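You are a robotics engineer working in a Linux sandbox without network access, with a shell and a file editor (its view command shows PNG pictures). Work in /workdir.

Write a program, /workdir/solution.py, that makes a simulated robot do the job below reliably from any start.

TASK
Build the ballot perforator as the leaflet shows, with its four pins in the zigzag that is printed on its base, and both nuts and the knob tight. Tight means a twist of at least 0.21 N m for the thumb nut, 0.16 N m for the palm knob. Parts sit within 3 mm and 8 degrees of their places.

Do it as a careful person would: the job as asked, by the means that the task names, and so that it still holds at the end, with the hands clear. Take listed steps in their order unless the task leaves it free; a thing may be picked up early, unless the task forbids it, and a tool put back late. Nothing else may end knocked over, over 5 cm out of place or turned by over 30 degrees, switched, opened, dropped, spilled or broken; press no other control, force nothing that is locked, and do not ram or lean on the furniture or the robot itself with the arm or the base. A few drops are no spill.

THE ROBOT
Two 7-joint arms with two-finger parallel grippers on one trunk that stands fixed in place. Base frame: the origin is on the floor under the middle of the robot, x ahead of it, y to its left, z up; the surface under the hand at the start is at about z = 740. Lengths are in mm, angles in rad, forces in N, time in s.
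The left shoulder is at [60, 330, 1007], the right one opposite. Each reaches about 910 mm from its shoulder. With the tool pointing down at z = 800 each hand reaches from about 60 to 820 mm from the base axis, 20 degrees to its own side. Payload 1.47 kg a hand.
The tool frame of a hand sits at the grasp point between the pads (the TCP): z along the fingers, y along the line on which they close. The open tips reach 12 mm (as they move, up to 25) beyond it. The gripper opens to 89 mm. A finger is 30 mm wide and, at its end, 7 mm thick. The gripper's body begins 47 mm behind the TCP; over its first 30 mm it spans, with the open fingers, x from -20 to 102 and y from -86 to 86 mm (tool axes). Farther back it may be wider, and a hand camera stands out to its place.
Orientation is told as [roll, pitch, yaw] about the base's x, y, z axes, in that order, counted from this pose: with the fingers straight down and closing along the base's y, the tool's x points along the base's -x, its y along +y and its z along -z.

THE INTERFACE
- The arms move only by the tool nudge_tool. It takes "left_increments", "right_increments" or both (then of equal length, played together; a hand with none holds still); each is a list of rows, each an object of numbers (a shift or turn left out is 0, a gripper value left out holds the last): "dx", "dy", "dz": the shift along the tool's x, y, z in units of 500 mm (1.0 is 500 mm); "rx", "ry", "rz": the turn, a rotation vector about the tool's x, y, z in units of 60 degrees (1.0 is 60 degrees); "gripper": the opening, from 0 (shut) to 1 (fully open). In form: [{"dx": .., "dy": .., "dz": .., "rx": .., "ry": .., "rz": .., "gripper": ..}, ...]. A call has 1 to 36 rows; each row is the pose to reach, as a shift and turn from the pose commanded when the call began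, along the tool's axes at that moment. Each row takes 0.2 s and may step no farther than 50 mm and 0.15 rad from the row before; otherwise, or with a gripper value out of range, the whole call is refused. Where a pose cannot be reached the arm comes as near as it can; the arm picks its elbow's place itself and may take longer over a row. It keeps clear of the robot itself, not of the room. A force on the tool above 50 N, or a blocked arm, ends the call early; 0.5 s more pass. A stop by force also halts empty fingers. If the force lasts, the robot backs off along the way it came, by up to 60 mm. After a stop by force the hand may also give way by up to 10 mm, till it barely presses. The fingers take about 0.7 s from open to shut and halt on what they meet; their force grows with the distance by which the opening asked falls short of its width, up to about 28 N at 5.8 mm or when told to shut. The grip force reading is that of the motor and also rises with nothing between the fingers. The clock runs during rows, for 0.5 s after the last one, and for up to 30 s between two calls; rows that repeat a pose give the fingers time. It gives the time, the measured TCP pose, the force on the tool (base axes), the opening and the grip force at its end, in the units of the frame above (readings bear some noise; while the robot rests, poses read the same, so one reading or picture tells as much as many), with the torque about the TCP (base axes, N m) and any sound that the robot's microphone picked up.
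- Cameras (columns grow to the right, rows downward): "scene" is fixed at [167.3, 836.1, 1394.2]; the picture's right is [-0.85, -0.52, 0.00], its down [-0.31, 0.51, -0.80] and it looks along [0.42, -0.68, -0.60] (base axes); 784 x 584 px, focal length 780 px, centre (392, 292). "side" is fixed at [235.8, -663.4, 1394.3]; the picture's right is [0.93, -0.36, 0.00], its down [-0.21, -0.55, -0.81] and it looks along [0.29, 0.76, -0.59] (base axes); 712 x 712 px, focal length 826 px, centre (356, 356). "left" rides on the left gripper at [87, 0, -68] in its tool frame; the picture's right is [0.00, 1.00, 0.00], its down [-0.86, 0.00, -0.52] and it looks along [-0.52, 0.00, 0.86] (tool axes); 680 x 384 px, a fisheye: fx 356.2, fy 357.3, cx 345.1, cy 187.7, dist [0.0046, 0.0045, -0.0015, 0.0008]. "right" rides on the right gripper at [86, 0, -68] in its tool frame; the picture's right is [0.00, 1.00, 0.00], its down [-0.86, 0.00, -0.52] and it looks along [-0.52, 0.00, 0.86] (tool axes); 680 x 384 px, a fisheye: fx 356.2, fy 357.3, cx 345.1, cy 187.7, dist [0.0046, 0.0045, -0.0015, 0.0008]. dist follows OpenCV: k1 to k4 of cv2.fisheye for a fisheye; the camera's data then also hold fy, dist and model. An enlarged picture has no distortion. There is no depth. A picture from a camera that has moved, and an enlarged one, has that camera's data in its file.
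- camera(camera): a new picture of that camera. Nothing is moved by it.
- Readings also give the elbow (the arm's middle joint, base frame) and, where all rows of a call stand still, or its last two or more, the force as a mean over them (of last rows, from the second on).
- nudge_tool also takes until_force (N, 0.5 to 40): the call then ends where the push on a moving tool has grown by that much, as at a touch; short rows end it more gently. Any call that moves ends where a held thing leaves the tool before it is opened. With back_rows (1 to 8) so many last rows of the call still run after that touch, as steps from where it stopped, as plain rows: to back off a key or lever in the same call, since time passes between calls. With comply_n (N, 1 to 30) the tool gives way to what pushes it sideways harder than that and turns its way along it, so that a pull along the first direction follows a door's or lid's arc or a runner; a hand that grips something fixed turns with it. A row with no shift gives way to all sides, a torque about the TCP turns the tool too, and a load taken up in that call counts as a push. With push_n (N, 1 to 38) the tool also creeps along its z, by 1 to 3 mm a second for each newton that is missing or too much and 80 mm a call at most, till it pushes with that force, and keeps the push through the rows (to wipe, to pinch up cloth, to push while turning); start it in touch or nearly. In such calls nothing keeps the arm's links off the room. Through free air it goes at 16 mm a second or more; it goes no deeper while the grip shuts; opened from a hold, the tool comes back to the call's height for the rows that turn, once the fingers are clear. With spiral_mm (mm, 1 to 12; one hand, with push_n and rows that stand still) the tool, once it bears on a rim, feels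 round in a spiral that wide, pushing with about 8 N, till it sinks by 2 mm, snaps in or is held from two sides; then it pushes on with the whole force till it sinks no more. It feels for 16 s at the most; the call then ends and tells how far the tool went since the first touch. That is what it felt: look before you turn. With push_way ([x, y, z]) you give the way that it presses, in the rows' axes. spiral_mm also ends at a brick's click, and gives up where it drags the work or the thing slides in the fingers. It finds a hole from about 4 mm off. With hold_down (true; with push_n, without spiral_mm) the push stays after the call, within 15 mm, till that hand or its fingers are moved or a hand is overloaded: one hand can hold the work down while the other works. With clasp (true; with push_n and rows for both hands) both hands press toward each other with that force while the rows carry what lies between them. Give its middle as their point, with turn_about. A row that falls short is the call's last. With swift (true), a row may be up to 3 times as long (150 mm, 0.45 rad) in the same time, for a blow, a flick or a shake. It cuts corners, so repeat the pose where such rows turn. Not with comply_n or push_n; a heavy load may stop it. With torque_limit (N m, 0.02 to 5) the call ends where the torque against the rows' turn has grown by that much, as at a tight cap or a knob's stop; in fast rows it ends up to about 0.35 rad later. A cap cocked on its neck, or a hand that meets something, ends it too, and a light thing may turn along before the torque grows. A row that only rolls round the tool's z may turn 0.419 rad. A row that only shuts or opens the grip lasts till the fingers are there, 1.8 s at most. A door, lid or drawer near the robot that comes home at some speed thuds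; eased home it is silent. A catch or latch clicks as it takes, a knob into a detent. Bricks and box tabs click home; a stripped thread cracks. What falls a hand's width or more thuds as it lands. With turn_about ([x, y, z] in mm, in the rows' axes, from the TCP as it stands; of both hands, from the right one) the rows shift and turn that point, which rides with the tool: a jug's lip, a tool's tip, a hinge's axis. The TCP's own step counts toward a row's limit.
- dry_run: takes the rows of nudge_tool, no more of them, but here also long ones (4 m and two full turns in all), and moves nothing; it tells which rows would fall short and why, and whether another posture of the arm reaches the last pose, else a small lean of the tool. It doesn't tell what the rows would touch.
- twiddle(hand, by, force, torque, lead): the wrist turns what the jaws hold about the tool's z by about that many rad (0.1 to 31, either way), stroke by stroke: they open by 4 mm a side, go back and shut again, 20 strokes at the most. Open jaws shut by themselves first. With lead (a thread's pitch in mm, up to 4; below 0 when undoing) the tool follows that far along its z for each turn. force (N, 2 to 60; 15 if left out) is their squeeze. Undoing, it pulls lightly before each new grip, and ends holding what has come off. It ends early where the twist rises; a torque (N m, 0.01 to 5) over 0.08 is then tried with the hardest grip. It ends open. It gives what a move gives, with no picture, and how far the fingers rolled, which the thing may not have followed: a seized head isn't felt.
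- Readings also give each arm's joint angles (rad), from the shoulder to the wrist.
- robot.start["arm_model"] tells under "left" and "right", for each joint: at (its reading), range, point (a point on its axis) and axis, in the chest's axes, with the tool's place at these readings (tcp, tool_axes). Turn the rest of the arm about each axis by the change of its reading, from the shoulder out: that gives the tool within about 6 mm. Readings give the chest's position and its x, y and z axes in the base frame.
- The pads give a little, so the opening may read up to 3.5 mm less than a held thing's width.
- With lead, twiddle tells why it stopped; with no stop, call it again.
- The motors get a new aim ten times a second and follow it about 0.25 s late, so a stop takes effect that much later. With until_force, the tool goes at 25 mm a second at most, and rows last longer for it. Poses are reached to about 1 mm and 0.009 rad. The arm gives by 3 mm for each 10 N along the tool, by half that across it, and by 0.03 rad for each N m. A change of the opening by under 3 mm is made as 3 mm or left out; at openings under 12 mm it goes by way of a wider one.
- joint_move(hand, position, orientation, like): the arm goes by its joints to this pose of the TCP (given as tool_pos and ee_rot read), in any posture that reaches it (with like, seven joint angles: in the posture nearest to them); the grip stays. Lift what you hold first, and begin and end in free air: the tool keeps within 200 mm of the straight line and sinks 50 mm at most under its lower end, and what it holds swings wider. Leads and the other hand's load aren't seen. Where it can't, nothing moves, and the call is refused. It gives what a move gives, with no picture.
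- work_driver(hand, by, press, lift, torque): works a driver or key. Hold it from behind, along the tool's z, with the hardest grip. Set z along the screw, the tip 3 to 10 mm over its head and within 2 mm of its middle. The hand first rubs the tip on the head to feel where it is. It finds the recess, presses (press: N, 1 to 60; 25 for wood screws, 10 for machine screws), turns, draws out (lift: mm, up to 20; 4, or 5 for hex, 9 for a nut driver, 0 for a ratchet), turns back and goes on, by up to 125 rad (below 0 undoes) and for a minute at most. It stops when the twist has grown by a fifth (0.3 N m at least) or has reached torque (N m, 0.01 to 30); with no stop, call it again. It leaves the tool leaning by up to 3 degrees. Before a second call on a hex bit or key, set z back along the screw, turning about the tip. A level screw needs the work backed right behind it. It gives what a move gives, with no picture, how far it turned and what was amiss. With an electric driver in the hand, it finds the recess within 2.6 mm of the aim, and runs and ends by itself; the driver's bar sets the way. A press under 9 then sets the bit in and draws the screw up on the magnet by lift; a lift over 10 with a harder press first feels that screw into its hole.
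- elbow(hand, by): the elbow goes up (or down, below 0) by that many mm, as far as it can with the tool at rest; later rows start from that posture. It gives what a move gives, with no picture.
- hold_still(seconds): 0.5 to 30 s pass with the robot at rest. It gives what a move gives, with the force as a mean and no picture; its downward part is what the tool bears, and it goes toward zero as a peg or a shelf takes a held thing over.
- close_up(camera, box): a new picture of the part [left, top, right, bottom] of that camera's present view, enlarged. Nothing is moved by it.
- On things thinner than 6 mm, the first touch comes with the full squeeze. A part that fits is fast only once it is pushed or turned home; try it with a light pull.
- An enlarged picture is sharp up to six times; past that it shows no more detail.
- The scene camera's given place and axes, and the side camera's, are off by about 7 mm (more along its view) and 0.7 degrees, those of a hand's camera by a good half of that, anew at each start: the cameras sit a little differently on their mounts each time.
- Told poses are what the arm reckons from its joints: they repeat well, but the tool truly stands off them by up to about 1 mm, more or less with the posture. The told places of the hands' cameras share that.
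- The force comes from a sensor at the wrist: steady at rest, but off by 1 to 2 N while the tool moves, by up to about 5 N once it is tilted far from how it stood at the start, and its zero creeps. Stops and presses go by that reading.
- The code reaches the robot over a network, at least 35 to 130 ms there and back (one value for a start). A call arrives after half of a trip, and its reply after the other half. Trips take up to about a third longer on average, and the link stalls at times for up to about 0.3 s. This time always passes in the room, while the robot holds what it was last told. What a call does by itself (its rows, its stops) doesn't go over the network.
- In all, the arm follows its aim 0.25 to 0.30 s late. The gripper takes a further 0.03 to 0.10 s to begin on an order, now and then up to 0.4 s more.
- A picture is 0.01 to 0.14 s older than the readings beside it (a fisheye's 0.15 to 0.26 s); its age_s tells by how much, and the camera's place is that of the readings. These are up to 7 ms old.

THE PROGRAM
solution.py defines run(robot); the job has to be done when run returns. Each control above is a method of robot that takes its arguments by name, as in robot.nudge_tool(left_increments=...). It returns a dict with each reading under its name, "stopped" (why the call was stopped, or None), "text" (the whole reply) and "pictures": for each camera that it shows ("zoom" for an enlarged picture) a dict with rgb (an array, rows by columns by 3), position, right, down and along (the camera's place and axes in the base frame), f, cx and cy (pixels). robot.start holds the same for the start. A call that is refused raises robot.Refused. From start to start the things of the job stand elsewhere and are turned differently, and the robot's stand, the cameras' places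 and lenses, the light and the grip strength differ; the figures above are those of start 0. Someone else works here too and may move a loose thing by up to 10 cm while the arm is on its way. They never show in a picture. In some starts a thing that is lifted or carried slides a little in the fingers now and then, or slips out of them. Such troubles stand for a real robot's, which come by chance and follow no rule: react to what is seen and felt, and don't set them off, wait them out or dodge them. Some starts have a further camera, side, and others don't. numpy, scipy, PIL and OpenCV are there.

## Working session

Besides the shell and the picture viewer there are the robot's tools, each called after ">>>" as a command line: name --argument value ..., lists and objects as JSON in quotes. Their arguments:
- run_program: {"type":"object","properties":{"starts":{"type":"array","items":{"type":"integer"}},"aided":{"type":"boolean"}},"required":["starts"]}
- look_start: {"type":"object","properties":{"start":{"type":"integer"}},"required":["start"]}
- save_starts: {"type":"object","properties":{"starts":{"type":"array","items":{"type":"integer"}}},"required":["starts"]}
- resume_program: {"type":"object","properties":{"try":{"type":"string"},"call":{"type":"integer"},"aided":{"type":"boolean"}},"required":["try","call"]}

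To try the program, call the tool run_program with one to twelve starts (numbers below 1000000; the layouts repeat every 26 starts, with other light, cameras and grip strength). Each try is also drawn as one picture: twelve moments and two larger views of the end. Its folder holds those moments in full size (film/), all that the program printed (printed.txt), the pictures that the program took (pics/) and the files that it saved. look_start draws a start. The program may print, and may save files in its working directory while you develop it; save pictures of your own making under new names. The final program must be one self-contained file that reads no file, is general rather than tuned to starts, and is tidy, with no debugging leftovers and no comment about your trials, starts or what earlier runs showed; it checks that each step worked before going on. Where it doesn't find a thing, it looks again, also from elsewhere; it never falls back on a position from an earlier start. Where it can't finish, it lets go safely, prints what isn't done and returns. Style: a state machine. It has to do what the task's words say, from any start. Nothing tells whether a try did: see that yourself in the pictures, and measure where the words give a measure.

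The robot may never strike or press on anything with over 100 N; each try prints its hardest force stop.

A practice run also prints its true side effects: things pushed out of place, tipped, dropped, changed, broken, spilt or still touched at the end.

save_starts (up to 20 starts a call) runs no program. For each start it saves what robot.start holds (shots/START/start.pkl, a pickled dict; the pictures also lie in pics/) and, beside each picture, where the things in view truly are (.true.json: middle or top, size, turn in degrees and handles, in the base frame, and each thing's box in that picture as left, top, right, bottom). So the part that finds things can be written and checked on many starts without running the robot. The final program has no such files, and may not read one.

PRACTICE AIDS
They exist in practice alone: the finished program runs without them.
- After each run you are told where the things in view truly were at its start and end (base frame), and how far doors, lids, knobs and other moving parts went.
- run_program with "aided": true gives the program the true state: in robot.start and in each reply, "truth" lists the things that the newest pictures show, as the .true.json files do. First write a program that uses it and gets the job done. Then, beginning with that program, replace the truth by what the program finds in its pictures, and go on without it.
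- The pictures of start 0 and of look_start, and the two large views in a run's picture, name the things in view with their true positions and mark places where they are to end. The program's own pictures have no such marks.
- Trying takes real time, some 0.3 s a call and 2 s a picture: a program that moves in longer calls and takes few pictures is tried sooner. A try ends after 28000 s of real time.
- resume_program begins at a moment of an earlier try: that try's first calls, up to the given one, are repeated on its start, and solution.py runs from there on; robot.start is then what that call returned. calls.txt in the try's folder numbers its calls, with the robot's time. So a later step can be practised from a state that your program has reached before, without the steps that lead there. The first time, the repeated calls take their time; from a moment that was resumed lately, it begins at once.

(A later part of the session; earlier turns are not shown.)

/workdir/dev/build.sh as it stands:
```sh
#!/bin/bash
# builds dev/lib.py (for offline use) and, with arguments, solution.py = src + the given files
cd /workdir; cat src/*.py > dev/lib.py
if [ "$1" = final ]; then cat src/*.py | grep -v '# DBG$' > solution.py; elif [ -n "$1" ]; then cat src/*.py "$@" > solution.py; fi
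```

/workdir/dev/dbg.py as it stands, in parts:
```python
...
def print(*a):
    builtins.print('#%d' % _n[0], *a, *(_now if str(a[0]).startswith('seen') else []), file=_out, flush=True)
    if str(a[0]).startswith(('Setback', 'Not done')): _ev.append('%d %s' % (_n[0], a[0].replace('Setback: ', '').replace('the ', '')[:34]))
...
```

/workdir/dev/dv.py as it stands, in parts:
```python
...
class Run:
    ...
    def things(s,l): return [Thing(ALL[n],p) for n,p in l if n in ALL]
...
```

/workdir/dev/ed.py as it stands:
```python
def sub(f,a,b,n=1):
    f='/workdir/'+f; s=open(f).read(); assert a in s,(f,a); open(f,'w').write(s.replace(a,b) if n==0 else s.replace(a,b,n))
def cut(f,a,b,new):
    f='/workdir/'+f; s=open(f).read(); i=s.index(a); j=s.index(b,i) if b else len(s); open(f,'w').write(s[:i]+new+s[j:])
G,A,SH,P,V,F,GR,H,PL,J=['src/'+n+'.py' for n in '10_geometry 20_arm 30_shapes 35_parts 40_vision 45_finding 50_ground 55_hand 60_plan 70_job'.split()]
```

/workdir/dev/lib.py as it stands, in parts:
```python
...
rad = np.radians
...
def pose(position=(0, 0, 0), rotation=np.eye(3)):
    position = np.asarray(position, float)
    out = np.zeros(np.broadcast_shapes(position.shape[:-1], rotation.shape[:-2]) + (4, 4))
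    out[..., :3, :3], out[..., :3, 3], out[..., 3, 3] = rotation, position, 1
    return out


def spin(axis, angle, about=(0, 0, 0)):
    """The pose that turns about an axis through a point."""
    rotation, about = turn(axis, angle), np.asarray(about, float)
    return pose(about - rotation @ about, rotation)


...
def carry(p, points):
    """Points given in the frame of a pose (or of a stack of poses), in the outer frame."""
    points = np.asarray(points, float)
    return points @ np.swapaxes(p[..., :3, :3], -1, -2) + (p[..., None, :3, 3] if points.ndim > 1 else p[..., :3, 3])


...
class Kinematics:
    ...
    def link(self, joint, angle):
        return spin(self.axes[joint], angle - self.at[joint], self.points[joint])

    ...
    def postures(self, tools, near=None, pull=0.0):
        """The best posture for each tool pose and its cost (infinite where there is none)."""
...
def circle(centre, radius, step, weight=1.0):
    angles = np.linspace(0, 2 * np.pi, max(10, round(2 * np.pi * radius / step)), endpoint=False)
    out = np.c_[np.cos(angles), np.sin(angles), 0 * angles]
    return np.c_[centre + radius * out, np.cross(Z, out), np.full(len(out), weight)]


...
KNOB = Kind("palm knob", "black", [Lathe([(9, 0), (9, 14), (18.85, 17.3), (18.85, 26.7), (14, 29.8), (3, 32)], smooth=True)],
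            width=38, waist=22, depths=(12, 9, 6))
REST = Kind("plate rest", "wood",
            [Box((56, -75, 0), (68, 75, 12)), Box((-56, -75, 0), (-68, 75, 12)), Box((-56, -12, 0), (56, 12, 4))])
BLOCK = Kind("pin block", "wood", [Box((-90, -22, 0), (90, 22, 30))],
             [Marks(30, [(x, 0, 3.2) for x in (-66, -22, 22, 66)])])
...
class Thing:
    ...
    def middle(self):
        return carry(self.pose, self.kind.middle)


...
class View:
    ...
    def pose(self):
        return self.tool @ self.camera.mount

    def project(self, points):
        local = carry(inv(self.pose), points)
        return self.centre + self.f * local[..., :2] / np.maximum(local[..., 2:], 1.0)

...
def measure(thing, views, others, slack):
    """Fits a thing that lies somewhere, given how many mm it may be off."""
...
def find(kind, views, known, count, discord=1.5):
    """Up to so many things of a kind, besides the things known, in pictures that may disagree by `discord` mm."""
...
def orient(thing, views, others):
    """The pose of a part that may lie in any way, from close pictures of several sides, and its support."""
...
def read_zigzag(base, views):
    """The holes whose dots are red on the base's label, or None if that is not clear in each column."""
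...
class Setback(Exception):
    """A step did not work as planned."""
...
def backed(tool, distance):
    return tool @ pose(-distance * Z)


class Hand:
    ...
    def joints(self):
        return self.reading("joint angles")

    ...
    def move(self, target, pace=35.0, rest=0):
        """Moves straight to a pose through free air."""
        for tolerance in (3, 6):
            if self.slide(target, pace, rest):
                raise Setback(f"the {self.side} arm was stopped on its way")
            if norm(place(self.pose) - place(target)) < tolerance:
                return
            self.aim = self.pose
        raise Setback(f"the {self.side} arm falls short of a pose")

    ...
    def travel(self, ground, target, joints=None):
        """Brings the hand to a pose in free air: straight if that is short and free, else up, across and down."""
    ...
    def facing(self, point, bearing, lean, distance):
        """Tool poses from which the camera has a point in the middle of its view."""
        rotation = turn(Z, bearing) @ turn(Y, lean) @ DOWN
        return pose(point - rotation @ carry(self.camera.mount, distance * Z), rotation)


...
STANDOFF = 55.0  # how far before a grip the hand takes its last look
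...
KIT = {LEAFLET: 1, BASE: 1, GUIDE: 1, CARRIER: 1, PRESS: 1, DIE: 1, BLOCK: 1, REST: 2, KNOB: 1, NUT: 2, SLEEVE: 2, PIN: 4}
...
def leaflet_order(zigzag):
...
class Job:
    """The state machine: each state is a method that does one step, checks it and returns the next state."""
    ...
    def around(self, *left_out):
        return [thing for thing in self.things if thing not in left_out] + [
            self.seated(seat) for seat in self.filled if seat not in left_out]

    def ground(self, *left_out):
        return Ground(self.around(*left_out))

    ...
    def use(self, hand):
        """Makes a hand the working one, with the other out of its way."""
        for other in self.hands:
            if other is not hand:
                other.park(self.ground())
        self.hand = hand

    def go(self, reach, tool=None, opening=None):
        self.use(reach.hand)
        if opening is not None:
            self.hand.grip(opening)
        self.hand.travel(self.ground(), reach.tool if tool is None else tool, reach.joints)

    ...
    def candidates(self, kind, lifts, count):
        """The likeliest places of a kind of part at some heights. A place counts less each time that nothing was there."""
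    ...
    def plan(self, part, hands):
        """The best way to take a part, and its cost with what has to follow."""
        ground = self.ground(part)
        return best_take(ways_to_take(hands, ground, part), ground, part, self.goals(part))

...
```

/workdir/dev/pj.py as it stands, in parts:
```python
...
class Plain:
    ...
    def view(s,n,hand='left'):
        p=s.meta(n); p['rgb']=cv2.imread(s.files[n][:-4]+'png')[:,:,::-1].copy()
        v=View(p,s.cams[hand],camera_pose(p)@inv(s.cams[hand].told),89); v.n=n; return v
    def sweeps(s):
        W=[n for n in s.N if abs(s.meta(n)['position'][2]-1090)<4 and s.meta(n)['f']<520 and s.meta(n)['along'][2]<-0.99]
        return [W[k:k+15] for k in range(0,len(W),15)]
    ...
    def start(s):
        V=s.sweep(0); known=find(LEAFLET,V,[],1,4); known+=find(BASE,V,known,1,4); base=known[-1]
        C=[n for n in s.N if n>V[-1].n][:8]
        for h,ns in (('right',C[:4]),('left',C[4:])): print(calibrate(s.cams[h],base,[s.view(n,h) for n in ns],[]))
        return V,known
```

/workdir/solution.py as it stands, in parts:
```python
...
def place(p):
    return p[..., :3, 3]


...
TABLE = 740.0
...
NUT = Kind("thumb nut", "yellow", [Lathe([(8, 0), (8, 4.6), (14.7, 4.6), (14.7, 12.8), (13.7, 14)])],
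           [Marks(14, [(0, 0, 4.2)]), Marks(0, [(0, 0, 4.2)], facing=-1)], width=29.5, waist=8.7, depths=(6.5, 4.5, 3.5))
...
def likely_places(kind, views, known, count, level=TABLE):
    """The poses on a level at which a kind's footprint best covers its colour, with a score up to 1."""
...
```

```bash
cd /workdir && awk '/    def sweep/{f=1} f{print; n++} n>16{exit}' solution.py; awk '/    def aloft/{f=1} f{print; n++} n>50{exit}' solution.py; awk '/    def postures/{f=1} f{print; n++} n>26{exit}' solution.py; awk '/    def search/{f=1} f{print; n++} n>30{exit}' solution.py;  awk '/    def withdraw/{f=1} f{print; n++} n>14{exit}' solution.py; awk '/^def viewpoint/{f=1} f{print; n++} n>22{exit}' solution.py; python3 - <<'E'
import json,os,glob
d='/workdir/runs/054_start30032/'
L=[l.split() for l in open(d+'calls.txt')]
L=[(int(l[0]),float(l[1]),l[3]) for l in L if l[0].isdigit()]
Z=sorted(int(os.path.basename(f)[:-10]) for f in glob.glob(d+'pics/*_zoom.json')); C=[n for n,t,k in L if k=='close_up']; M=dict(zip(C,Z))
out=[];pos=None
for (n0,t0,_),(n,t,k) in zip(L,L[1:]):
    if n in M: pos=json.load(open(d+'pics/%03d_zoom.json'%M[n]))['position']
    if pos and pos[2]>1070 and -130<pos[1]<0 and pos[0]<700:
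        out.append(({'close_up':'c','joint_move':'J'}.get(k) or f'{t-t0:.1f}')+('[%d](%d,%d)'%(n,*pos[:2]) if n in M else ''))
print(' '.join(out))
E
```

```text
    def sweep(self):
        """Takes pictures of the whole table, from a little elsewhere at each attempt."""
        shift = 35 * min(self.attempts, 1) * turn(Z, 2.4 * self.attempts) @ X
        self.views = []
        for hand in self.hands:
            self.use(hand)
            for x, y in SURVEY[hand.side]:
                hand.travel(self.ground(), hand.facing(np.array([x, y, TABLE]) + shift, np.pi, rad(31), 350))
                hand.grip(hand.OPEN)
                self.views.append(hand.look())

    def walk_round(self, hands, thing, sides, border):
        """Pictures of a thing, all with one camera, from several sides: bearing, lean and distance."""
        views = []
        for bearing, lean, distance in sides:
            self.go(viewpoint([self.hand] if views else hands, self.ground(), thing, distance, bearing, lean), opening=Hand.OPEN)
            views.append(self.hand.look(thing, border))
    def aloft(self, ground, tool, joints):
        """The nearest pose over a tool pose from which the arm may swing freely, and its posture."""
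        inward = unit((self.arm.shoulder - place(tool)) * (1, 1, 0))
        shifts = grid((0, 40, 80, 130, 200), np.arange(0, 241, 20))
        tools = pose(shifts @ np.array([inward, Z])) @ tool
        postures, costs = self.arm.postures(tools, joints, 0.5)
        costs = costs + norm(shifts * (1.5, 1)) / 40 + 50 * ~self.clear(ground, tools, 25)
        costs = costs + 20 * ~self.above(tools, self.SKY)
        for k in np.argsort(costs)[:np.isfinite(costs).sum()]:
            if self.clear(ground, between(tool, tools[k]), 3).all() and ground.arm_room(self.arm, postures[[k]]) > 0:
                return tools[k], postures[k]
        raise Setback(f"the {self.side} hand has no free way up")

    def joint_move(self, joints, halvings=4):
        """Goes to a posture. A way on which the tool would stray, or which the robot refuses, is gone in two halves."""
        postures = np.linspace(self.joints, joints, 11)
        tools = self.arm.forward(postures)[0]
        stray = place(tools) - np.linspace(place(tools[0]), place(tools[-1]), 11)
        straight = norm(stray).max() < 130 and stray[:, 2].min() > -25
        if not (straight and self.try_posture(joints, tools[-1])):
            if not halvings:
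                self.arm.shunned.append(joints)
                raise Setback(f"the {self.side} arm finds no way to a posture")
            for posture in postures[5::5]:
                self.joint_move(posture, halvings - 1)

    def try_posture(self, joints, tool):
        angles = Rotation.from_matrix(tool[:3, :3] @ DOWN).as_euler("xyz")
        try:
            stopped = self.link.call("joint_move", hand=self.side, position=place(tool).tolist(),
                                     orientation=angles.tolist(), like=joints.tolist())["stopped"]
        except Refusal:
            return False
        self.aim = self.pose if stopped else tool
        self.check_load()
        if stopped:
            raise Setback(f"the {self.side} arm was stopped on its way")
        return True

    def swing(self, ground, joints):
        """Goes by the joints to a posture aloft, with the arm raised meanwhile if the direct way is low or not free."""
        bends = sorted(grid((0, -0.2, -0.45, -0.8), (0, -0.3, 0.3, -0.7)), key=norm)
        for (level, margin), (shoulder, elbow) in itertools.product(((self.SKY - 20, 21), (TABLE + 70, 21), (TABLE, 15)), bends):
            stops = np.linspace(self.joints, joints, 7)[[0, 1, 5, 6]]
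            stops[1:3] += (0, shoulder, 0, elbow, 0, 0, 0)
            postures = np.concatenate([np.linspace(a, b, 3 + int(np.abs(b - a).sum() / 0.04)) for a, b in zip(stops, stops[1:])])
            tools = self.arm.forward(postures)[0]
            if (np.all((stops[1:] > self.arm.limits[:, 0]) & (stops[1:] < self.arm.limits[:, 1]))
                    and self.above(tools, level).all() and self.clear(ground, tools, margin).all()
                    and ground.arm_room(self.arm, postures[1:]).min() > 0):
                for stop in stops[1:] if shoulder or elbow else [joints]:
    def postures(self, tools, near=None, pull=0.0):
        """The best posture for each tool pose and its cost (infinite where there is none)."""
        q, index = self.solutions(tools)
        cost = self.strain(q)
        if near is not None:
            cost = cost + pull * np.sum((q - np.broadcast_to(near, (len(tools), 7))[index]) ** 2, 1)
        best, least = np.zeros((len(tools), 7)), np.full(len(tools), np.inf)
        order = np.argsort(-cost)
        best[index[order]], least[index[order]] = q[order], cost[order]
        return best, least


# ---------------------------------------------------------------------------------------------- solids

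CREASE = 0.6  # how much an edge inside the outline counts


def line(a, b, step, weight):
    """Samples of a straight edge, as rows of point, direction and weight."""
    n = max(1, round(norm(b - a) / step))
    along = (np.arange(n)[:, None] + 0.5) / n
    return np.c_[a + along * (b - a), np.tile(unit(b - a), (n, 1)), np.full(n, weight)]


def circle(centre, radius, step, weight=1.0):
    angles = np.linspace(0, 2 * np.pi, max(10, round(2 * np.pi * radius / step)), endpoint=False)
    out = np.c_[np.cos(angles), np.sin(angles), 0 * angles]
    def search(self):
        """Looks over the whole table again, and forgets what is no longer in its place."""
        self.sweep()
        if presence(self.base, self.views, self.around()) < SURE:
            for base in find(assembly(self.filled), self.views, self.around(self.base, *self.filled), 1):
                self.base.pose = base.pose
        self.things = [thing for thing in self.things
                       if thing.kind in (LEAFLET, BASE) or presence(thing, self.views, self.around()) > SURE]
        for kind in (BLOCK, REST):
            self.things += find(kind, self.views, self.around(), self.missing(kind))
        return self.hunt

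    def hunt(self):
        """Takes a close look at each spot that has the colour of a missing part; in the end also on top of other things."""
        for kind in (kind for kind in KIT if kind.width and self.missing(kind)):
            parts = self.candidates(kind, [0], self.missing(kind) + 3)
            if self.attempts >= 2 and kind is self.open_seats[0].kind:
                parts += self.candidates(kind, np.arange(BASE_TOP, POST_TOP, 16), 3) + self.perches(kind)
            for part in parts:
                if self.missing(kind):
                    self.examine(part)
        return self.choose

    def recover(self):
        """After a setback: finds out how things stand."""
        self.withdraw()
        if not self.open_seats:
            return self.survey
        if self.hand.load:
            return self.inspect
        return self.check_seat if self.seat else self.search
    def withdraw(self):
        """Takes the hand out from among things. A part that is already on its post or in its hole is left there."""
        hand = self.hand
        if hand.load and not hand.holding:  # it is gone, or has shifted so far that it has to be laid down
            hand.span, self.gripped_at = hand.opening, -np.inf
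            if not hand.holding:
                hand.load = None
                hand.grip(PIN.width)
        if hand.load and self.seat and self.entered(hand.held, self.seat):
            self.let_go(0)
        if not hand.clear(self.ground(), hand.aim, 9):
            hand.slide(raised(hand.aim, 40), 5, until_force=15)

    def lay_down(self):
        hand, tool = self.hand, self.leave.tool
def viewpoint(hands, ground, thing, distance, bearing=None, lean=0.2):
    """A pose from which a camera sees a thing well, if possible with the tool at a bearing and lean."""
    bearings, leans, distances = grid(rad(np.arange(0, 360, 20)), rad(np.arange(-20, 61, 10)),
                                      distance + np.array([0, 50, 110])).T
    costs = 2 * np.abs(leans - lean) + (distances - distance) / 60
    if bearing is not None:
        costs += 2 * np.abs(wrap(bearings - bearing))
    ways = []
    for hand in hands:
        tools = np.array([hand.facing(thing.middle, *row) for row in zip(bearings, leans, distances)])
        sight = np.linspace(thing.middle + 12 * Z, carry(tools, place(hand.camera.mount)), 40, axis=1)
        hidden = Ground([other for other in ground.things if other is not thing]).gap(sight, 3) < 0
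        ways += reaches(hand, ground, tools, costs + 3 * hidden + np.where(hand.clear(ground, tools, 19), 0, np.inf))[:1]
    if not ways:
        raise Setback(f"no camera can be brought to the {thing.kind.name}")
    return min(ways, key=lambda way: way.cost)


# ---------------------------------------------------------------------------------------------- the job

KIT = {LEAFLET: 1, BASE: 1, GUIDE: 1, CARRIER: 1, PRESS: 1, DIE: 1, BLOCK: 1, REST: 2, KNOB: 1, NUT: 2, SLEEVE: 2, PIN: 4}
SURVEY = {"left": ((430, 540), (600, 540), (770, 540), (760, 340), (600, 340), (430, 340), (430, 140), (600, 140), (750, 140)),
          "right": ((430, -270), (600, -270), (780, -270), (770, -60), (600, -60), (430, -60))}
c[34](601,-60) 2.4 c[36](431,-60) J c[167](577,-34) 1.8 c[169](407,-34) J J 1.3 c[498](625,-30) 1.6 c[500](456,-30) J 1.3 c[688](607,-92) 1.6 c[690](437,-93) J J 1.0 c[745](625,-30) 1.6 c[747](454,-30) 4.2 J J 1.2 0.8 1.2 J J c[789](569,-63) 1.6 c[791](399,-64) 3.9 J 2.0 0.8 1.2 J J J c[833](632,-77) 2.4 c[835](462,-76) 3.8 J J 1.2 0.8 1.1 J J J c[877](594,-25) 2.4 c[879](425,-24) 3.8 J J 2.0 0.7 1.5 J J c[921](588,-89) 1.6 c[923](417,-89) 4.0 J 1.9 0.8 1.5 J J c[963](637,-46) 1.6 c[965](467,-46) 3.8 J J 1.1 0.8 1.5 J J c[1006](571,-45) J c[1008](400,-44) 3.9 J 1.2 0.8 1.1 J J J c[1050](618,-90) 2.4 c[1052](449,-89) 4.0 J J 1.9 0.8 1.1 J J J c[1094](614,-24) 1.7 c[1096](444,-24) 4.1 J J 1.2 0.8 1.4 J J c[1138](573,-76) 2.4 c[1140](403,-75) 4.2 J 1.2 0.8 1.5 J
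```

```bash
cd /workdir && grep -n "shunned" solution.py; awk '/    def strain/{f=1} f{print; n++} n>22{exit}' solution.py; awk '/^def reaches/{f=1} f{print; n++} n>22{exit}' solution.py; grep -n "self.parked =" solution.py; ls shots | tr '\n' ' '; cd dev; python3 - <<'E'
from pj import *
p=Plain('054_start30032'); V,things=p.start()
print([w[0] for w in p.sweeps()])
import pickle
for n0 in (712,816):
    W=[n for n in p.N if n>=n0][:15]; V=[p.view(n,'left' if i<9 else 'right') for i,n in enumerate(W)]
    print([(place(w).round(),round(float(s),2)) for w,s in likely_places(NUT,V,things,4,TABLE)])
im=[cv2.resize(cv2.imread(p.files[n][:-4]+'png'),(330,330)) for n in (748,752,756,760)]
cv2.imwrite('v.png',np.hstack(im))
E
```

```text
133:        self.shunned = []  # postures that the robot has refused
172:                + sum(4 * np.exp(-norm(q - posture) ** 2) for posture in self.shunned))
1171:                self.arm.shunned.append(joints)
    def strain(self, q):
        """How awkward postures are: infinite near a joint's limit, low with the elbow up and bent."""
        margin = np.minimum(q - self.limits[:, 0], self.limits[:, 1] - q)
        cost = (0.6 * q[..., 2] ** 2 + 0.15 * q[..., 4] ** 2 + 6 * np.sum(np.maximum(0.5 - margin, 0) ** 2, -1)
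                + 5 * np.maximum(self.straight + 0.6 - q[..., 3], 0) ** 2 + 4 * np.maximum(q[..., 5] - 2.1, 0) ** 2
                + 6 * np.maximum(q[..., 3] - 2.3, 0) ** 2 + 0.5 * np.exp(-(q[..., 5] / 0.25) ** 2)
                + sum(4 * np.exp(-norm(q - posture) ** 2) for posture in self.shunned))
        return np.where((margin.min(-1) > 0.12) & (np.abs(q[..., 2]) < 1.9) & (q[..., 5] < 2.6), cost, np.inf)

    def postures(self, tools, near=None, pull=0.0):
        """The best posture for each tool pose and its cost (infinite where there is none)."""
        q, index = self.solutions(tools)
        cost = self.strain(q)
        if near is not None:
            cost = cost + pull * np.sum((q - np.broadcast_to(near, (len(tools), 7))[index]) ** 2, 1)
        best, least = np.zeros((len(tools), 7)), np.full(len(tools), np.inf)
        order = np.argsort(-cost)
        best[index[order]], least[index[order]] = q[order], cost[order]
        return best, least


# ---------------------------------------------------------------------------------------------- solids

def reaches(hand, ground, tools, costs, also=()):
    """The cheaper candidates that an arm can take up, the cheapest first; `also` lists poses passed on the way."""
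    order = np.flatnonzero(np.isfinite(costs) & (norm(carry(tools, -240 * Z) - hand.arm.shoulder) < 770))
    order, found = order[np.argsort(costs[order])], []
    for chosen in np.array_split(order, len(order) // 60 + 1):
        postures, strain = hand.arm.postures(tools[chosen], hand.joints, 0.02)
        room = ground.arm_room(hand.arm, postures)
        total = costs[chosen] + 0.6 * strain + 0.04 * np.maximum(50 - room, 0)
        fine = np.isfinite(strain) & (room > 0)
        chosen, postures, total = chosen[fine], postures[fine], total[fine]
        for passed in also:
            total += 0.4 / len(also) * hand.arm.postures(passed[chosen], postures, 1.0)[1]
        found += [Reach(hand, tools[k], q, cost, k) for k, q, cost in zip(chosen, postures, total) if cost < np.inf]
        if len(found) > 30:
            break
    return sorted(found, key=lambda reach: reach.cost)


def ways_to_take(hands, ground, thing):
    """Ways to grip a thing where it lies, the cheapest first."""
    tools, costs, leans = grips(thing)
    wide, narrow = thing.kind.width + 12, thing.kind.width + 6
    options = np.array([ground.crowding(tools, wide), ground.crowding(tools, narrow) + 0.7])
1034:        self.parked = pose((270, 530 * outward, 1060), turn(Z, np.pi) @ DOWN)
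0 1 10 11 12 13 14 15 16 17 18 19 2 20 21 22 23 24 25 3 30008 30021 30026 30027 4 5 6 7 8 9 [0.3  0.17 0.23 0.15]
[0.21 0.15 0.19 0.17]
[4, 164, 530, 778, 861, 920, 1000, 1082, 1141]
[(array([476., 138., 740.]), 0.67), (array([476., 124., 740.]), 0.21), (array([474., 152., 740.]), 0.2)]
[(array([476., 138., 740.]), 0.62)]
```

>>> save_starts --starts '[30032]'

```text
shots/30032: start.pkl, pics/000_scene.true.json, pics/000_right.true.json, pics/000_left.true.json, pics/000_side.true.json
```

View /workdir/dev/v.png

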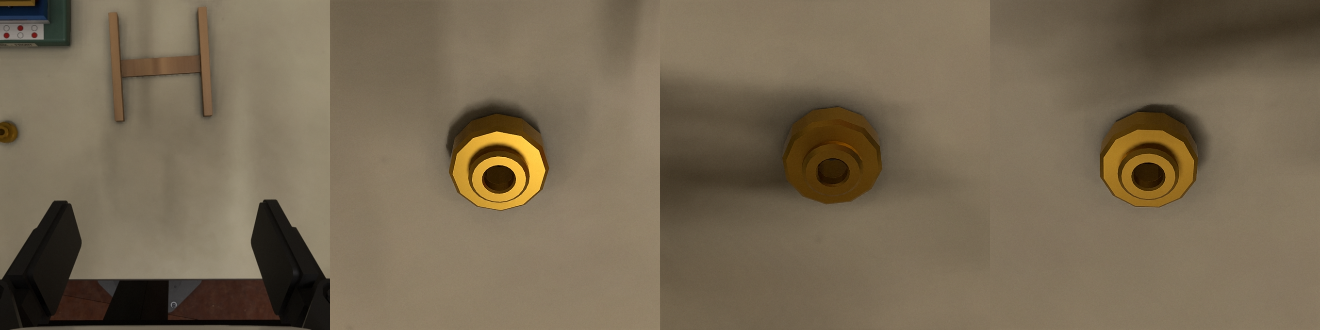

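```bash
cd /workdir/dev && awk '/^def best_take/{f=1} f{print; n++} n>26{exit}' ../solution.py; cat > mk32.py <<'E'
from pj import *
import pickle,base64
p=Plain('054_start30032'); V,things=p.start(); base=things[-1]
C=[n for n in p.N if n>V[-1].n][:8]
zz=read_zigzag(base,[p.view(n,'right' if i<4 else 'left') for i,n in enumerate(C)])
st=pickle.load(open('/workdir/shots/30032/start.pkl','rb')); st.pop('truth',0)
job=Job(type('R',(),dict(start=st))); job.things=things; job.base=base
seats=leaflet_order(zz); job.filled=seats[:11]; job.open_seats=seats[11:]
W=[n for n in p.N if n>=712][:15]; V=[p.view(n,'left' if i<9 else 'right') for i,n in enumerate(W)]
for kind in (BLOCK,REST,KNOB): job.things+=find(kind,V,job.around(),KIT[kind])
nut=Thing(NUT,pose((476,138,740))); nut.pose,q=orient(nut,[p.view(n,'right') for n in (752,756,760)],job.around()); job.things.append(nut)
print([(t.kind.name,t.middle.round()) for t in job.things],q,nut.pose[:3,2])
L,R=job.hands
st['left_joint angles']=L.arm.postures(L.parked[None])[0][0].tolist()
st['right_joint angles']=R.arm.postures(R.facing(np.array([430,-60,TABLE]),np.pi,rad(31),350)[None])[0][0].tolist()
for k in range(4):
    take,cost=job.plan(nut,job.hands)
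    print(take.hand.side,round(cost,2),place(take.tool),'z',take.tool[:3,2],'x',take.tool[:3,0],take.joints)
    take.hand.arm.shunned.append(take.hand.arm.postures(backed(take.tool,STANDOFF)[None],take.joints,0.5)[0][0])
S=dict(things=[(t.kind.name,t.pose) for t in job.things],zz=zz)
open('s32.py','w').write('\nimport pickle, base64\nS = pickle.loads(base64.b64decode(%r))\n'%base64.b64encode(pickle.dumps(S))+'''
def run(robot):
    job = Job(robot); L, R = job.hands
    job.things = [Thing(next(k for k in KIT if k.name == n), p) for n, p in S['things']]
    job.base = job.things[1]; seats = leaflet_order(S['zz']); job.filled = seats[:11]; job.open_seats = seats[11:]; nut = job.things[-1]
    for k in range(4):
        job.use(R); R.travel(job.ground(), R.facing(np.array([430, -60, TABLE]), np.pi, rad(31), 350))
        take, cost = job.plan(nut, job.hands); h = take.hand
        print(h.side, round(cost, 2), place(backed(take.tool, STANDOFF)).round(), take.tool[:3, 2].round(2), take.joints.round(2))
        try:
            job.go(take, backed(take.tool, STANDOFF), 42); print('reached'); break
        except Setback as e:
            print(e, [l for l in job.link.readings['text'].split('\\n') if not l.startswith(('left', 'chest', 'truth'))])
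''')
E
python3 mk32.py; cat > tmp.py <<'E'
from ed import *
sub(H,'''        raise Setback(f"the {self.side} arm falls short of a pose")''','''        self.arm.shunned.append(self.joints)
        raise Setback(f"the {self.side} arm falls short of a pose")''')
sub(A,"# postures that the robot has refused","# postures that the robot has refused or could not go on from")
E
python3 tmp.py; cd ..; dev/build.sh; cat dev/lib.py dev/s32.py > solution.py; grep -n -A3 "def joints" solution.py
```

```text
def best_take(takes, ground, thing, goals):
    """Of ways to take a thing, the one that is cheapest together with a way to one of the goals, and that cost."""
    best, least = None, np.inf
    for goal in goals:
        known = {}
        for take in takes:
            if take.cost + goal.costs.min() + 0.3 > least or sum(way is not None for way in known.values()) > 40:
                break
            load = Thing(thing.kind, inv(take.tool) @ thing.pose)
            key = (take.hand, *np.rint(place(load.pose) / 3), *np.rint(20 * load.pose[:3, 2]))
            if key not in known:
                known[key] = way_to_leave(take.hand, ground, load, goal)
            if known[key] and take.cost + known[key].cost < least:
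                best, least = take, take.cost + known[key].cost
    return best, least


def touching(points, rotations):
    """Tool poses that have the tips of the shut fingers over points, with their lowest edge at that height."""
    low = np.abs(rotations[:, 2, :2]) @ (15.5, 6.5)
    return backed(pose(points + low[:, None] * Z, rotations), tip_reach(0))


def shoves(hand, ground, thing):
    """Strokes that bring a thing nearer or into the open: where the fingers start, how they move, and what that costs."""
    skin = carry(thing.pose, thing.kind.skin)
    core = thing.middle + (skin - thing.middle) * (0.8, 0.8, 1) + 3 * Z
[0.3  0.17 0.23 0.15]
[0.21 0.15 0.19 0.17]
[('leaflet', array([951., 150., 873.])), ('base', array([645., 140., 792.])), ('pin block', array([780., 140., 754.])), ('plate rest', array([567., -82., 745.])), ('plate rest', array([629., 402., 746.])), ('palm knob', array([ 688., -153.,  756.])), ('thumb nut', array([478., 133., 750.]))] 0.5418404137496539 [ 0.15  0.38 -0.91]
left 19.66 [483.81 147.53 768.7 ] z [-0.33 -0.84 -0.44] x [-0.16 -0.41  0.9 ] [-0.24  0.7   0.24  1.96  0.9   1.25 -2.6 ]
left 20.76 [483.81 147.53 768.7 ] z [-0.33 -0.84 -0.44] x [-0.16 -0.41  0.9 ] [-1.07  1.34  1.14  2.02 -0.2   0.93 -1.85]
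left 22.64 [481.56 141.77 768.38] z [-0.05 -0.13 -0.99] x [ 0.36  0.92 -0.14] [ 0.39  0.32 -0.01  2.27  0.27  0.56  1.35]
right 22.72 [481.56 141.77 768.38] z [-0.05 -0.13 -0.99] x [ 0.36  0.92 -0.14] [ 0.83  0.9   0.03  1.26 -0.08  1.12 -0.3 ]
1047:    def joints(self):
1048-        return self.reading("joint angles")
1049-
1050-    @property
```

>>> run_program --starts '[30032]' --aided true

```text
start 30032: the program ran to its end; ended at 22 s after 6 calls; force stops 0; side effects: none; picture: runs/056_start30032/film.png
truly, at the start (base frame, mm): perforator base middle [645.0, 140.0, 792.0], turned -90.0 degrees; die plate middle [536.0, 399.0, 750.0], turned -106.0 degrees; guide plate middle [674.0, 402.0, 757.0], turned -90.0 degrees; pin plate middle [509.0, -62.0, 756.0], turned -105.0 degrees; press plate middle [612.0, -80.0, 762.0], turned -87.0 degrees; marking pin middle [440.0, 167.0, 745.0], turned 27.0 degrees; marking pin middle [545.0, 221.0, 745.0], turned 118.0 degrees; marking pin middle [725.0, 286.0, 745.0], turned 166.0 degrees; marking pin middle [791.0, 300.0, 745.0], turned 88.0 degrees; buffer sleeve middle [609.0, 266.0, 750.0], turned -50.0 degrees; buffer sleeve middle [818.0, 455.0, 750.0], turned -18.0 degrees; thumb nut middle [657.0, -241.0, 747.0], turned -172.0 degrees; thumb nut middle [749.0, -305.0, 747.0], turned -117.0 degrees; palm knob middle [687.0, -153.0, 756.0], turned 67.0 degrees; plate rest middle [567.0, -82.0, 746.0], turned -87.0 degrees; plate rest middle [629.0, 402.0, 746.0], turned -90.0 degrees
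truly, at the end (base frame, mm): perforator base middle [645.0, 140.0, 792.0], turned -90.0 degrees; die plate middle [536.0, 399.0, 750.0], turned -106.0 degrees; guide plate middle [674.0, 402.0, 757.0], turned -90.0 degrees; pin plate middle [509.0, -62.0, 756.0], turned -105.0 degrees; press plate middle [612.0, -80.0, 762.0], turned -87.0 degrees; marking pin middle [440.0, 167.0, 745.0], turned 27.0 degrees; marking pin middle [545.0, 221.0, 745.0], turned 118.0 degrees; marking pin middle [725.0, 286.0, 745.0], turned 166.0 degrees; marking pin middle [791.0, 300.0, 745.0], turned 88.0 degrees; buffer sleeve middle [609.0, 266.0, 750.0], turned -50.0 degrees; buffer sleeve middle [818.0, 455.0, 750.0], turned -18.0 degrees; thumb nut middle [657.0, -241.0, 747.0], turned -172.0 degrees; thumb nut middle [749.0, -305.0, 747.0], turned -117.0 degrees; palm knob middle [687.0, -153.0, 756.0], turned 67.0 degrees; plate rest middle [629.0, 402.0, 746.0], turned -90.0 degrees; pin block middle [780.0, 140.0, 755.0], turned -90.0 degrees
left 19.66 [502. 194. 793.] [-0.33 -0.84 -0.44] [-0.24  0.7   0.24  1.96  0.9   1.25 -2.6 ]
reached
```

```bash
cd /workdir/dev && python3 - <<'E'
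s=open('mk32.py').read()
s=s.replace("nut=Thing(NUT,pose((476,138,740))); nut.pose,q=","job.views=V; nut=job.candidates(NUT,[0],4)[0]; print(nut.middle); nut.pose,q=")
s=s.replace("print([(t.kind.name,t.middle.round())","""CV=[p.view(n,'right') for n in (752,756,760)]
print('orient',nut.middle,nut.pose[:3,2],q)
w,q=measure(Thing(NUT,pose((478,136,754))@spin(X,np.pi)),CV,job.around(nut),3); print('flat',place(w),w[:3,2],q); nut.pose=w
print([(t.kind.name,t.middle.round())""")
open('mk32.py','w').write(s)
E
python3 mk32.py; cd ..; cat dev/lib.py dev/s32.py > solution.py; awk '/^def orient/{f=1} f{print; n++} n>34{exit}' solution.py; grep -n "^SURE\|^FAINT" solution.py
```

```text
[0.3  0.17 0.23 0.15]
[0.21 0.15 0.19 0.17]
[476. 138. 747.]
orient [478.05 132.83 750.1 ] [ 0.15  0.38 -0.91] 0.5418404137496539
flat [478.12 134.25 753.94] [-0.  0. -1.] 0.481326356706725
[('leaflet', array([951., 150., 873.])), ('base', array([645., 140., 792.])), ('pin block', array([780., 140., 754.])), ('plate rest', array([567., -82., 745.])), ('plate rest', array([629., 402., 746.])), ('palm knob', array([ 688., -153.,  756.])), ('thumb nut', array([478., 134., 747.]))] 0.481326356706725 [-0.  0. -1.]
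left 25.45 [485.63 147.27 765.37] z [-0.45 -0.78 -0.44] x [-0.22 -0.38  0.9 ] [-0.15  0.78  0.18  1.82  0.81  1.37 -2.6 ]
left 25.45 [478.12 119.23 765.37] z [-0.    0.9  -0.44] x [0.   0.44 0.9 ] [ 0.92  0.95 -0.15  1.47 -0.58  1.63  2.6 ]
right 25.74 [485.63 121.24 765.37] z [-0.45  0.78 -0.44] x [-0.22  0.38  0.9 ] [ 0.28  0.95  0.29  1.54  1.04  1.1  -2.35]
right 25.77 [463.09 134.25 765.37] z [ 0.9   0.   -0.44] x [ 0.44 -0.    0.9 ] [ 0.97  0.74  0.17  1.9  -1.79  1.04  2.55]
def orient(thing, views, others):
    """The pose of a part that may lie in any way, from close pictures of several sides, and its support."""
    kind = thing.kind
    spread = np.array([1, 1, 1.2, 2.2, 1.2, 1] if kind in PLATES else [1, 1, 1, 2.5, 2.5, 0])

    def refit(where, slack):
        return fit(Thing(kind, where), views, others, 2.5 * slack, slack * spread, where[:3, :3])

    def judged(where):
        return where, np.mean([fit(Thing(kind, where), [view], others, 3, (1, 1, 1, 0.3, 0.3, 0.3))[1] for view in views])

    foot = carry(thing.pose, kind.hull)[:, 2].min()
    spots = [(where, score - 0.004 * abs(level - foot)) for level in max(foot - 12, TABLE) + np.array([0, 6, 12, 20, 30])
             for where, score in likely_places(kind, views, others, 2, level)
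             if norm((Thing(kind, where).middle - thing.middle)[:2]) < max(45, kind.size / 2)]
    start, _ = best_fit([(thing.pose, 0), *spots])
    results = sorted((refit(where, 4 + kind.size / 80) for where in attitudes(kind, start)), key=lambda result: -result[1])
    where, quality = best_fit(judged(refit(best_of(kind, [result], views, others)[0], 2)[0]) for result in results[:6])
    if kind is SLEEVE and where[:3, 2] @ (Z - X / 2) < 0:  # its ends are alike, so the nearer one counts as its top
        where = where @ spin(X, np.pi, kind.middle)
    if kind is PRESS and where[2, 2] > 0.5 and not shows_stud(where, views, others):
        where = where @ spin(X, np.pi, kind.solids[0].hull.mean(0))
    return where, quality


def read_zigzag(base, views):
    """The holes whose dots are red on the base's label, or None if that is not clear in each column."""
    dots, redness = carry(base.pose, np.c_[LABEL_DOTS, np.full(8, BASE_TOP)]), []
    for view in views:
        pixels = view.project(dots)
        if view.holds(pixels).all():
            redness.append(sample(view.colours, pixels[None])[0, :, 1])
    lead = np.diff(np.median(redness, 0).reshape(4, 2))[:, 0] if redness else np.zeros(4)
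    return PIN_HOLES[2 * np.arange(4) + (lead > 0)] if np.all(np.abs(lead) > 0.25) else None

796:SURE = 0.45  # the support that shows a thing to be there
797:FAINT = 0.3  # the support that will do where it is expected
```

```bash
cd /workdir/dev && sed -i "s/take, cost = job.plan(nut, job.hands); h = take.hand/take, cost = job.plan(nut, [R]); h = take.hand/; s/print('reached'); break/print('reached', h.joints); h.arm.shunned.append(h.joints)/" s32.py && cat lib.py s32.py > ../solution.py; python3 - <<'E'
s=open('mk32.py').read(); s=s[:s.index('L,R=job.hands')]
exec(s)
im=[]
for n,v in zip((752,756,760),CV):
    I=cv2.imread(p.files[n][:-4]+'png')
    for r,z in ((8,0),(4.2,0),(14.7,4.6),(14.7,12.8)):
        a=np.linspace(0,6.28,40); P=v.project(carry(w,np.c_[r*np.cos(a),r*np.sin(a),z+0*a]))
        for x,y in P: cv2.circle(I,(int(x),int(y)),2,(255,255,0),-1)
    im.append(cv2.resize(I,(400,400)))
    print(n,[(place(x).round(1),round(float(q),2)) for x,q in [measure(Thing(NUT,pose((478,137,754))@spin(X,np.pi)),[v],job.around(nut),3)]])
cv2.imwrite('v.png',np.hstack(im))
E
```

```text
[0.3  0.17 0.23 0.15]
[0.21 0.15 0.19 0.17]
[476. 138. 747.]
orient [478.05 132.83 750.1 ] [ 0.15  0.38 -0.91] 0.5418404137496539
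flat [478.12 134.25 753.94] [-0.  0. -1.] 0.481326356706725
[('leaflet', array([951., 150., 873.])), ('base', array([645., 140., 792.])), ('pin block', array([780., 140., 754.])), ('plate rest', array([567., -82., 745.])), ('plate rest', array([629., 402., 746.])), ('palm knob', array([ 688., -153.,  756.])), ('thumb nut', array([478., 134., 747.]))] 0.481326356706725 [-0.  0. -1.]
752 [(array([471.7, 132.2, 754. ]), 0.74)]
756 [(array([467.9, 138.3, 754. ]), 0.67)]
760 [(array([478.5, 134.7, 754. ]), 0.71)]
```

>>> run_program --starts '[30032]' --aided true

```text
start 30032: the program ran to its end; ended at 62 s after 31 calls; force stops 0; side effects: none; picture: runs/057_start30032/film.png
truly, at the start (base frame, mm): perforator base middle [645.0, 140.0, 792.0], turned -90.0 degrees; die plate middle [536.0, 399.0, 750.0], turned -106.0 degrees; guide plate middle [674.0, 402.0, 757.0], turned -90.0 degrees; pin plate middle [509.0, -62.0, 756.0], turned -105.0 degrees; press plate middle [612.0, -80.0, 762.0], turned -87.0 degrees; marking pin middle [440.0, 167.0, 745.0], turned 27.0 degrees; marking pin middle [545.0, 221.0, 745.0], turned 118.0 degrees; marking pin middle [725.0, 286.0, 745.0], turned 166.0 degrees; marking pin middle [791.0, 300.0, 745.0], turned 88.0 degrees; buffer sleeve middle [609.0, 266.0, 750.0], turned -50.0 degrees; buffer sleeve middle [818.0, 455.0, 750.0], turned -18.0 degrees; thumb nut middle [657.0, -241.0, 747.0], turned -172.0 degrees; thumb nut middle [749.0, -305.0, 747.0], turned -117.0 degrees; palm knob middle [687.0, -153.0, 756.0], turned 67.0 degrees; plate rest middle [567.0, -82.0, 746.0], turned -87.0 degrees; plate rest middle [629.0, 402.0, 746.0], turned -90.0 degrees
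truly, at the end (base frame, mm): perforator base middle [645.0, 140.0, 792.0], turned -90.0 degrees; die plate middle [536.0, 399.0, 750.0], turned -106.0 degrees; guide plate middle [674.0, 402.0, 757.0], turned -90.0 degrees; pin plate middle [509.0, -62.0, 756.0], turned -105.0 degrees; press plate middle [612.0, -80.0, 762.0], turned -87.0 degrees; marking pin middle [440.0, 167.0, 745.0], turned 27.0 degrees; marking pin middle [545.0, 221.0, 745.0], turned 118.0 degrees; marking pin middle [725.0, 286.0, 745.0], turned 166.0 degrees; marking pin middle [791.0, 300.0, 745.0], turned 88.0 degrees; buffer sleeve middle [609.0, 266.0, 750.0], turned -50.0 degrees; buffer sleeve middle [818.0, 455.0, 750.0], turned -18.0 degrees; thumb nut middle [657.0, -241.0, 747.0], turned -172.0 degrees; thumb nut middle [749.0, -305.0, 747.0], turned -117.0 degrees; palm knob middle [687.0, -153.0, 756.0], turned 67.0 degrees; plate rest middle [567.0, -82.0, 746.0], turned -87.0 degrees; plate rest middle [629.0, 402.0, 746.0], turned -90.0 degrees
right 25.73 [510.  78. 789.] [-0.45  0.78 -0.44] [ 0.28  0.95  0.29  1.54  1.04  1.1  -2.35]
reached [ 0.278  0.895  0.166  1.531  1.063  1.239 -2.356]
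right 25.77 [414. 134. 789.] [ 0.9   0.   -0.44] [ 0.97  0.74  0.17  1.9  -1.79  1.04  2.55]
reached [ 1.227  0.627 -0.021  1.995 -1.635  0.99   2.56 ]
right 26.69 [416. 151. 789.] [ 0.87 -0.23 -0.44] [ 1.95  1.22 -1.    1.78 -0.39  0.55  2.  ]
reached [ 2.018  1.096 -0.953  1.806 -0.489  0.682  2.061]
right 27.46 [416. 151. 789.] [ 0.87 -0.23 -0.44] [ 0.49  1.14  0.92  1.7  -1.98  1.71  2.4 ]
reached [ 0.52   1.14   1.026  1.735 -1.951  1.836  2.414]
```

View /workdir/dev/v.png

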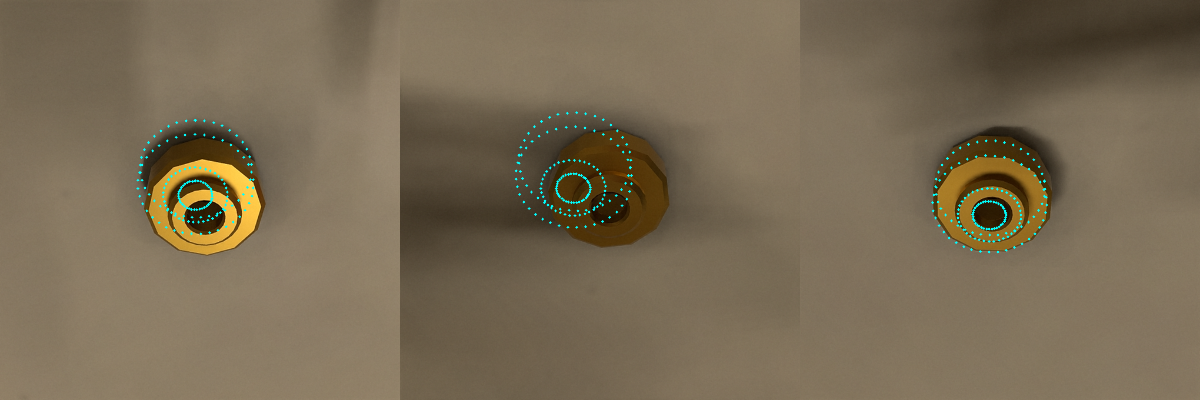

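```bash
cd /workdir/dev && sed -i "s/p.view(n,'right') for n in (752/p.view(n,'left') for n in (752/g; s/; nut.pose=w//" mk32.py && python3 mk32.py && sed -i "s/take, cost = job.plan(nut, job.hands); h = take.hand/take, cost = job.plan(nut, [R]); h = take.hand/; s/print('reached'); break/print('reached', h.joints); h.arm.shunned.append(h.joints)/" s32.py && cat lib.py s32.py > ../solution.py
```

```text
[0.3  0.17 0.23 0.15]
[0.21 0.15 0.19 0.17]
[476. 138. 747.]
orient [473.97 137.55 746.56] [ 0.01 -0.01 -1.  ] 0.7772104074814155
flat [474.02 137.58 753.59] [ 0. -0. -1.] 0.7739414341926613
[('leaflet', array([951., 150., 873.])), ('base', array([645., 140., 792.])), ('pin block', array([780., 140., 754.])), ('plate rest', array([567., -82., 745.])), ('plate rest', array([629., 402., 746.])), ('palm knob', array([ 688., -153.,  756.])), ('thumb nut', array([474., 138., 747.]))] 0.7739414341926613 [ 0.01 -0.01 -1.  ]
right 26.54 [461.06 145.09 764.98] z [ 0.78 -0.45 -0.44] x [ 0.38 -0.22  0.9 ] [ 1.28  1.01 -0.12  1.39 -1.06  1.29  2.35]
right 28.25 [461.06 145.09 764.98] z [ 0.78 -0.45 -0.44] x [ 0.38 -0.22  0.9 ] [ 1.94  1.49 -1.16  1.46  0.16  0.95  1.75]
right 27.68 [461.06 145.09 764.98] z [ 0.78 -0.45 -0.44] x [ 0.38 -0.22  0.9 ] [ 0.64  1.28  0.95  1.38 -1.88  1.9   2.4 ]
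left 30.44 [465.53 146.03 766.85] z [ 0.59 -0.59 -0.56] x [ 0.39 -0.4   0.83] [ 0.2   0.72 -0.11  2.66 -0.63 -1.21 -0.1 ]
```

>>> run_program --starts '[30032]' --aided true

```text
start 30032: the program ran to its end; ended at 61 s after 34 calls; force stops 0; side effects: none; picture: runs/058_start30032/film.png
truly, at the start (base frame, mm): perforator base middle [645.0, 140.0, 792.0], turned -90.0 degrees; die plate middle [536.0, 399.0, 750.0], turned -106.0 degrees; guide plate middle [674.0, 402.0, 757.0], turned -90.0 degrees; pin plate middle [509.0, -62.0, 756.0], turned -105.0 degrees; press plate middle [612.0, -80.0, 762.0], turned -87.0 degrees; marking pin middle [440.0, 167.0, 745.0], turned 27.0 degrees; marking pin middle [545.0, 221.0, 745.0], turned 118.0 degrees; marking pin middle [725.0, 286.0, 745.0], turned 166.0 degrees; marking pin middle [791.0, 300.0, 745.0], turned 88.0 degrees; buffer sleeve middle [609.0, 266.0, 750.0], turned -50.0 degrees; buffer sleeve middle [818.0, 455.0, 750.0], turned -18.0 degrees; thumb nut middle [657.0, -241.0, 747.0], turned -172.0 degrees; thumb nut middle [749.0, -305.0, 747.0], turned -117.0 degrees; palm knob middle [687.0, -153.0, 756.0], turned 67.0 degrees; plate rest middle [567.0, -82.0, 746.0], turned -87.0 degrees; plate rest middle [629.0, 402.0, 746.0], turned -90.0 degrees
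truly, at the end (base frame, mm): perforator base middle [645.0, 140.0, 792.0], turned -90.0 degrees; die plate middle [536.0, 399.0, 750.0], turned -106.0 degrees; guide plate middle [674.0, 402.0, 757.0], turned -90.0 degrees; pin plate middle [509.0, -62.0, 756.0], turned -105.0 degrees; press plate middle [612.0, -80.0, 762.0], turned -87.0 degrees; marking pin middle [440.0, 167.0, 745.0], turned 27.0 degrees; marking pin middle [545.0, 221.0, 745.0], turned 118.0 degrees; marking pin middle [725.0, 286.0, 745.0], turned 166.0 degrees; marking pin middle [791.0, 300.0, 745.0], turned 88.0 degrees; buffer sleeve middle [609.0, 266.0, 750.0], turned -50.0 degrees; buffer sleeve middle [818.0, 455.0, 750.0], turned -18.0 degrees; thumb nut middle [657.0, -241.0, 747.0], turned -172.0 degrees; thumb nut middle [749.0, -305.0, 747.0], turned -117.0 degrees; palm knob middle [687.0, -153.0, 756.0], turned 67.0 degrees; plate rest middle [567.0, -82.0, 746.0], turned -87.0 degrees; plate rest middle [629.0, 402.0, 746.0], turned -90.0 degrees
right 26.55 [418. 170. 789.] [ 0.78 -0.45 -0.44] [ 1.28  1.01 -0.12  1.39 -1.06  1.29  2.35]
the right arm falls short of a pose ['time: 17.3', 'right_tool_pos: [344.4, 67.4, 877.7]', 'right_ee_rot: [0.0, 1.117, 2.62]', 'right_wrist_force: [-0.1, -0.2, 0.2]', 'right_torque: [0.02, 0.0, 0.02]', 'right_grip_width: 41.6', 'right_grasp_force: 0.0', 'right_joint angles: [1.401, 0.466, -0.031, 1.957, -1.026, 1.421, 2.454]', 'right_elbow: [91.8, -154.0, 1245.1]', 'right hand out of reach, approached as far as the arm can: row 1 (row 1: the arm would meet the other arm; short by 31.0 mm and 0.0 rad)', "right joints allow a turn about the tool's z of: [0.524, -5.585]"]
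right 27.62 [418. 170. 789.] [ 0.78 -0.45 -0.44] [ 1.83  1.31 -0.95  1.46 -0.2   0.95  1.95]
the right arm falls short of a pose ['time: 32.1', 'right_tool_pos: [343.1, 65.2, 879.5]', 'right_ee_rot: [0.005, 1.116, 2.621]', 'right_wrist_force: [0.1, 0.1, -0.1]', 'right_torque: [-0.02, -0.02, -0.03]', 'right_grip_width: 41.6', 'right_grasp_force: 0.0', 'right_joint angles: [2.213, 0.705, -0.974, 2.016, -0.574, 1.091, 2.173]', 'right_elbow: [-32.0, -133.9, 1211.0]', 'right hand out of reach, approached as far as the arm can: row 1 (row 1: the arm would meet the other arm; short by 31.0 mm and 0.0 rad)', "right joints allow a turn about the tool's z of: [0.175, -5.411]"]
right 27.65 [418. 170. 789.] [ 0.78 -0.45 -0.44] [ 0.64  1.28  0.95  1.38 -1.88  1.9   2.4 ]
the right arm falls short of a pose ['time: 48.6', 'right_tool_pos: [344.8, 67.1, 877.5]', 'right_ee_rot: [0.007, 1.114, 2.627]', 'right_wrist_force: [-0.2, -0.2, 0.5]', 'right_torque: [0.04, 0.03, 0.02]', 'right_grip_width: 41.6', 'right_grasp_force: 0.1', 'right_joint angles: [0.574, 0.721, 0.977, 1.925, -1.393, 1.861, 2.587]', 'right_elbow: [217.1, -176.1, 1208.1]', 'right hand out of reach, approached as far as the arm can: row 1 (row 1: the arm would meet the other arm; short by 31.0 mm and 0.0 rad)', "right joints allow a turn about the tool's z of: [0.349, -5.585]"]
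right 30.99 [445. 166. 811.] [ 0.46 -0.45 -0.77] [ 1.11  0.95 -0.06  1.29 -0.66  1.22 -0.95]
reached [ 1.23   0.922 -0.159  1.216 -0.546  1.307 -1.011]
```

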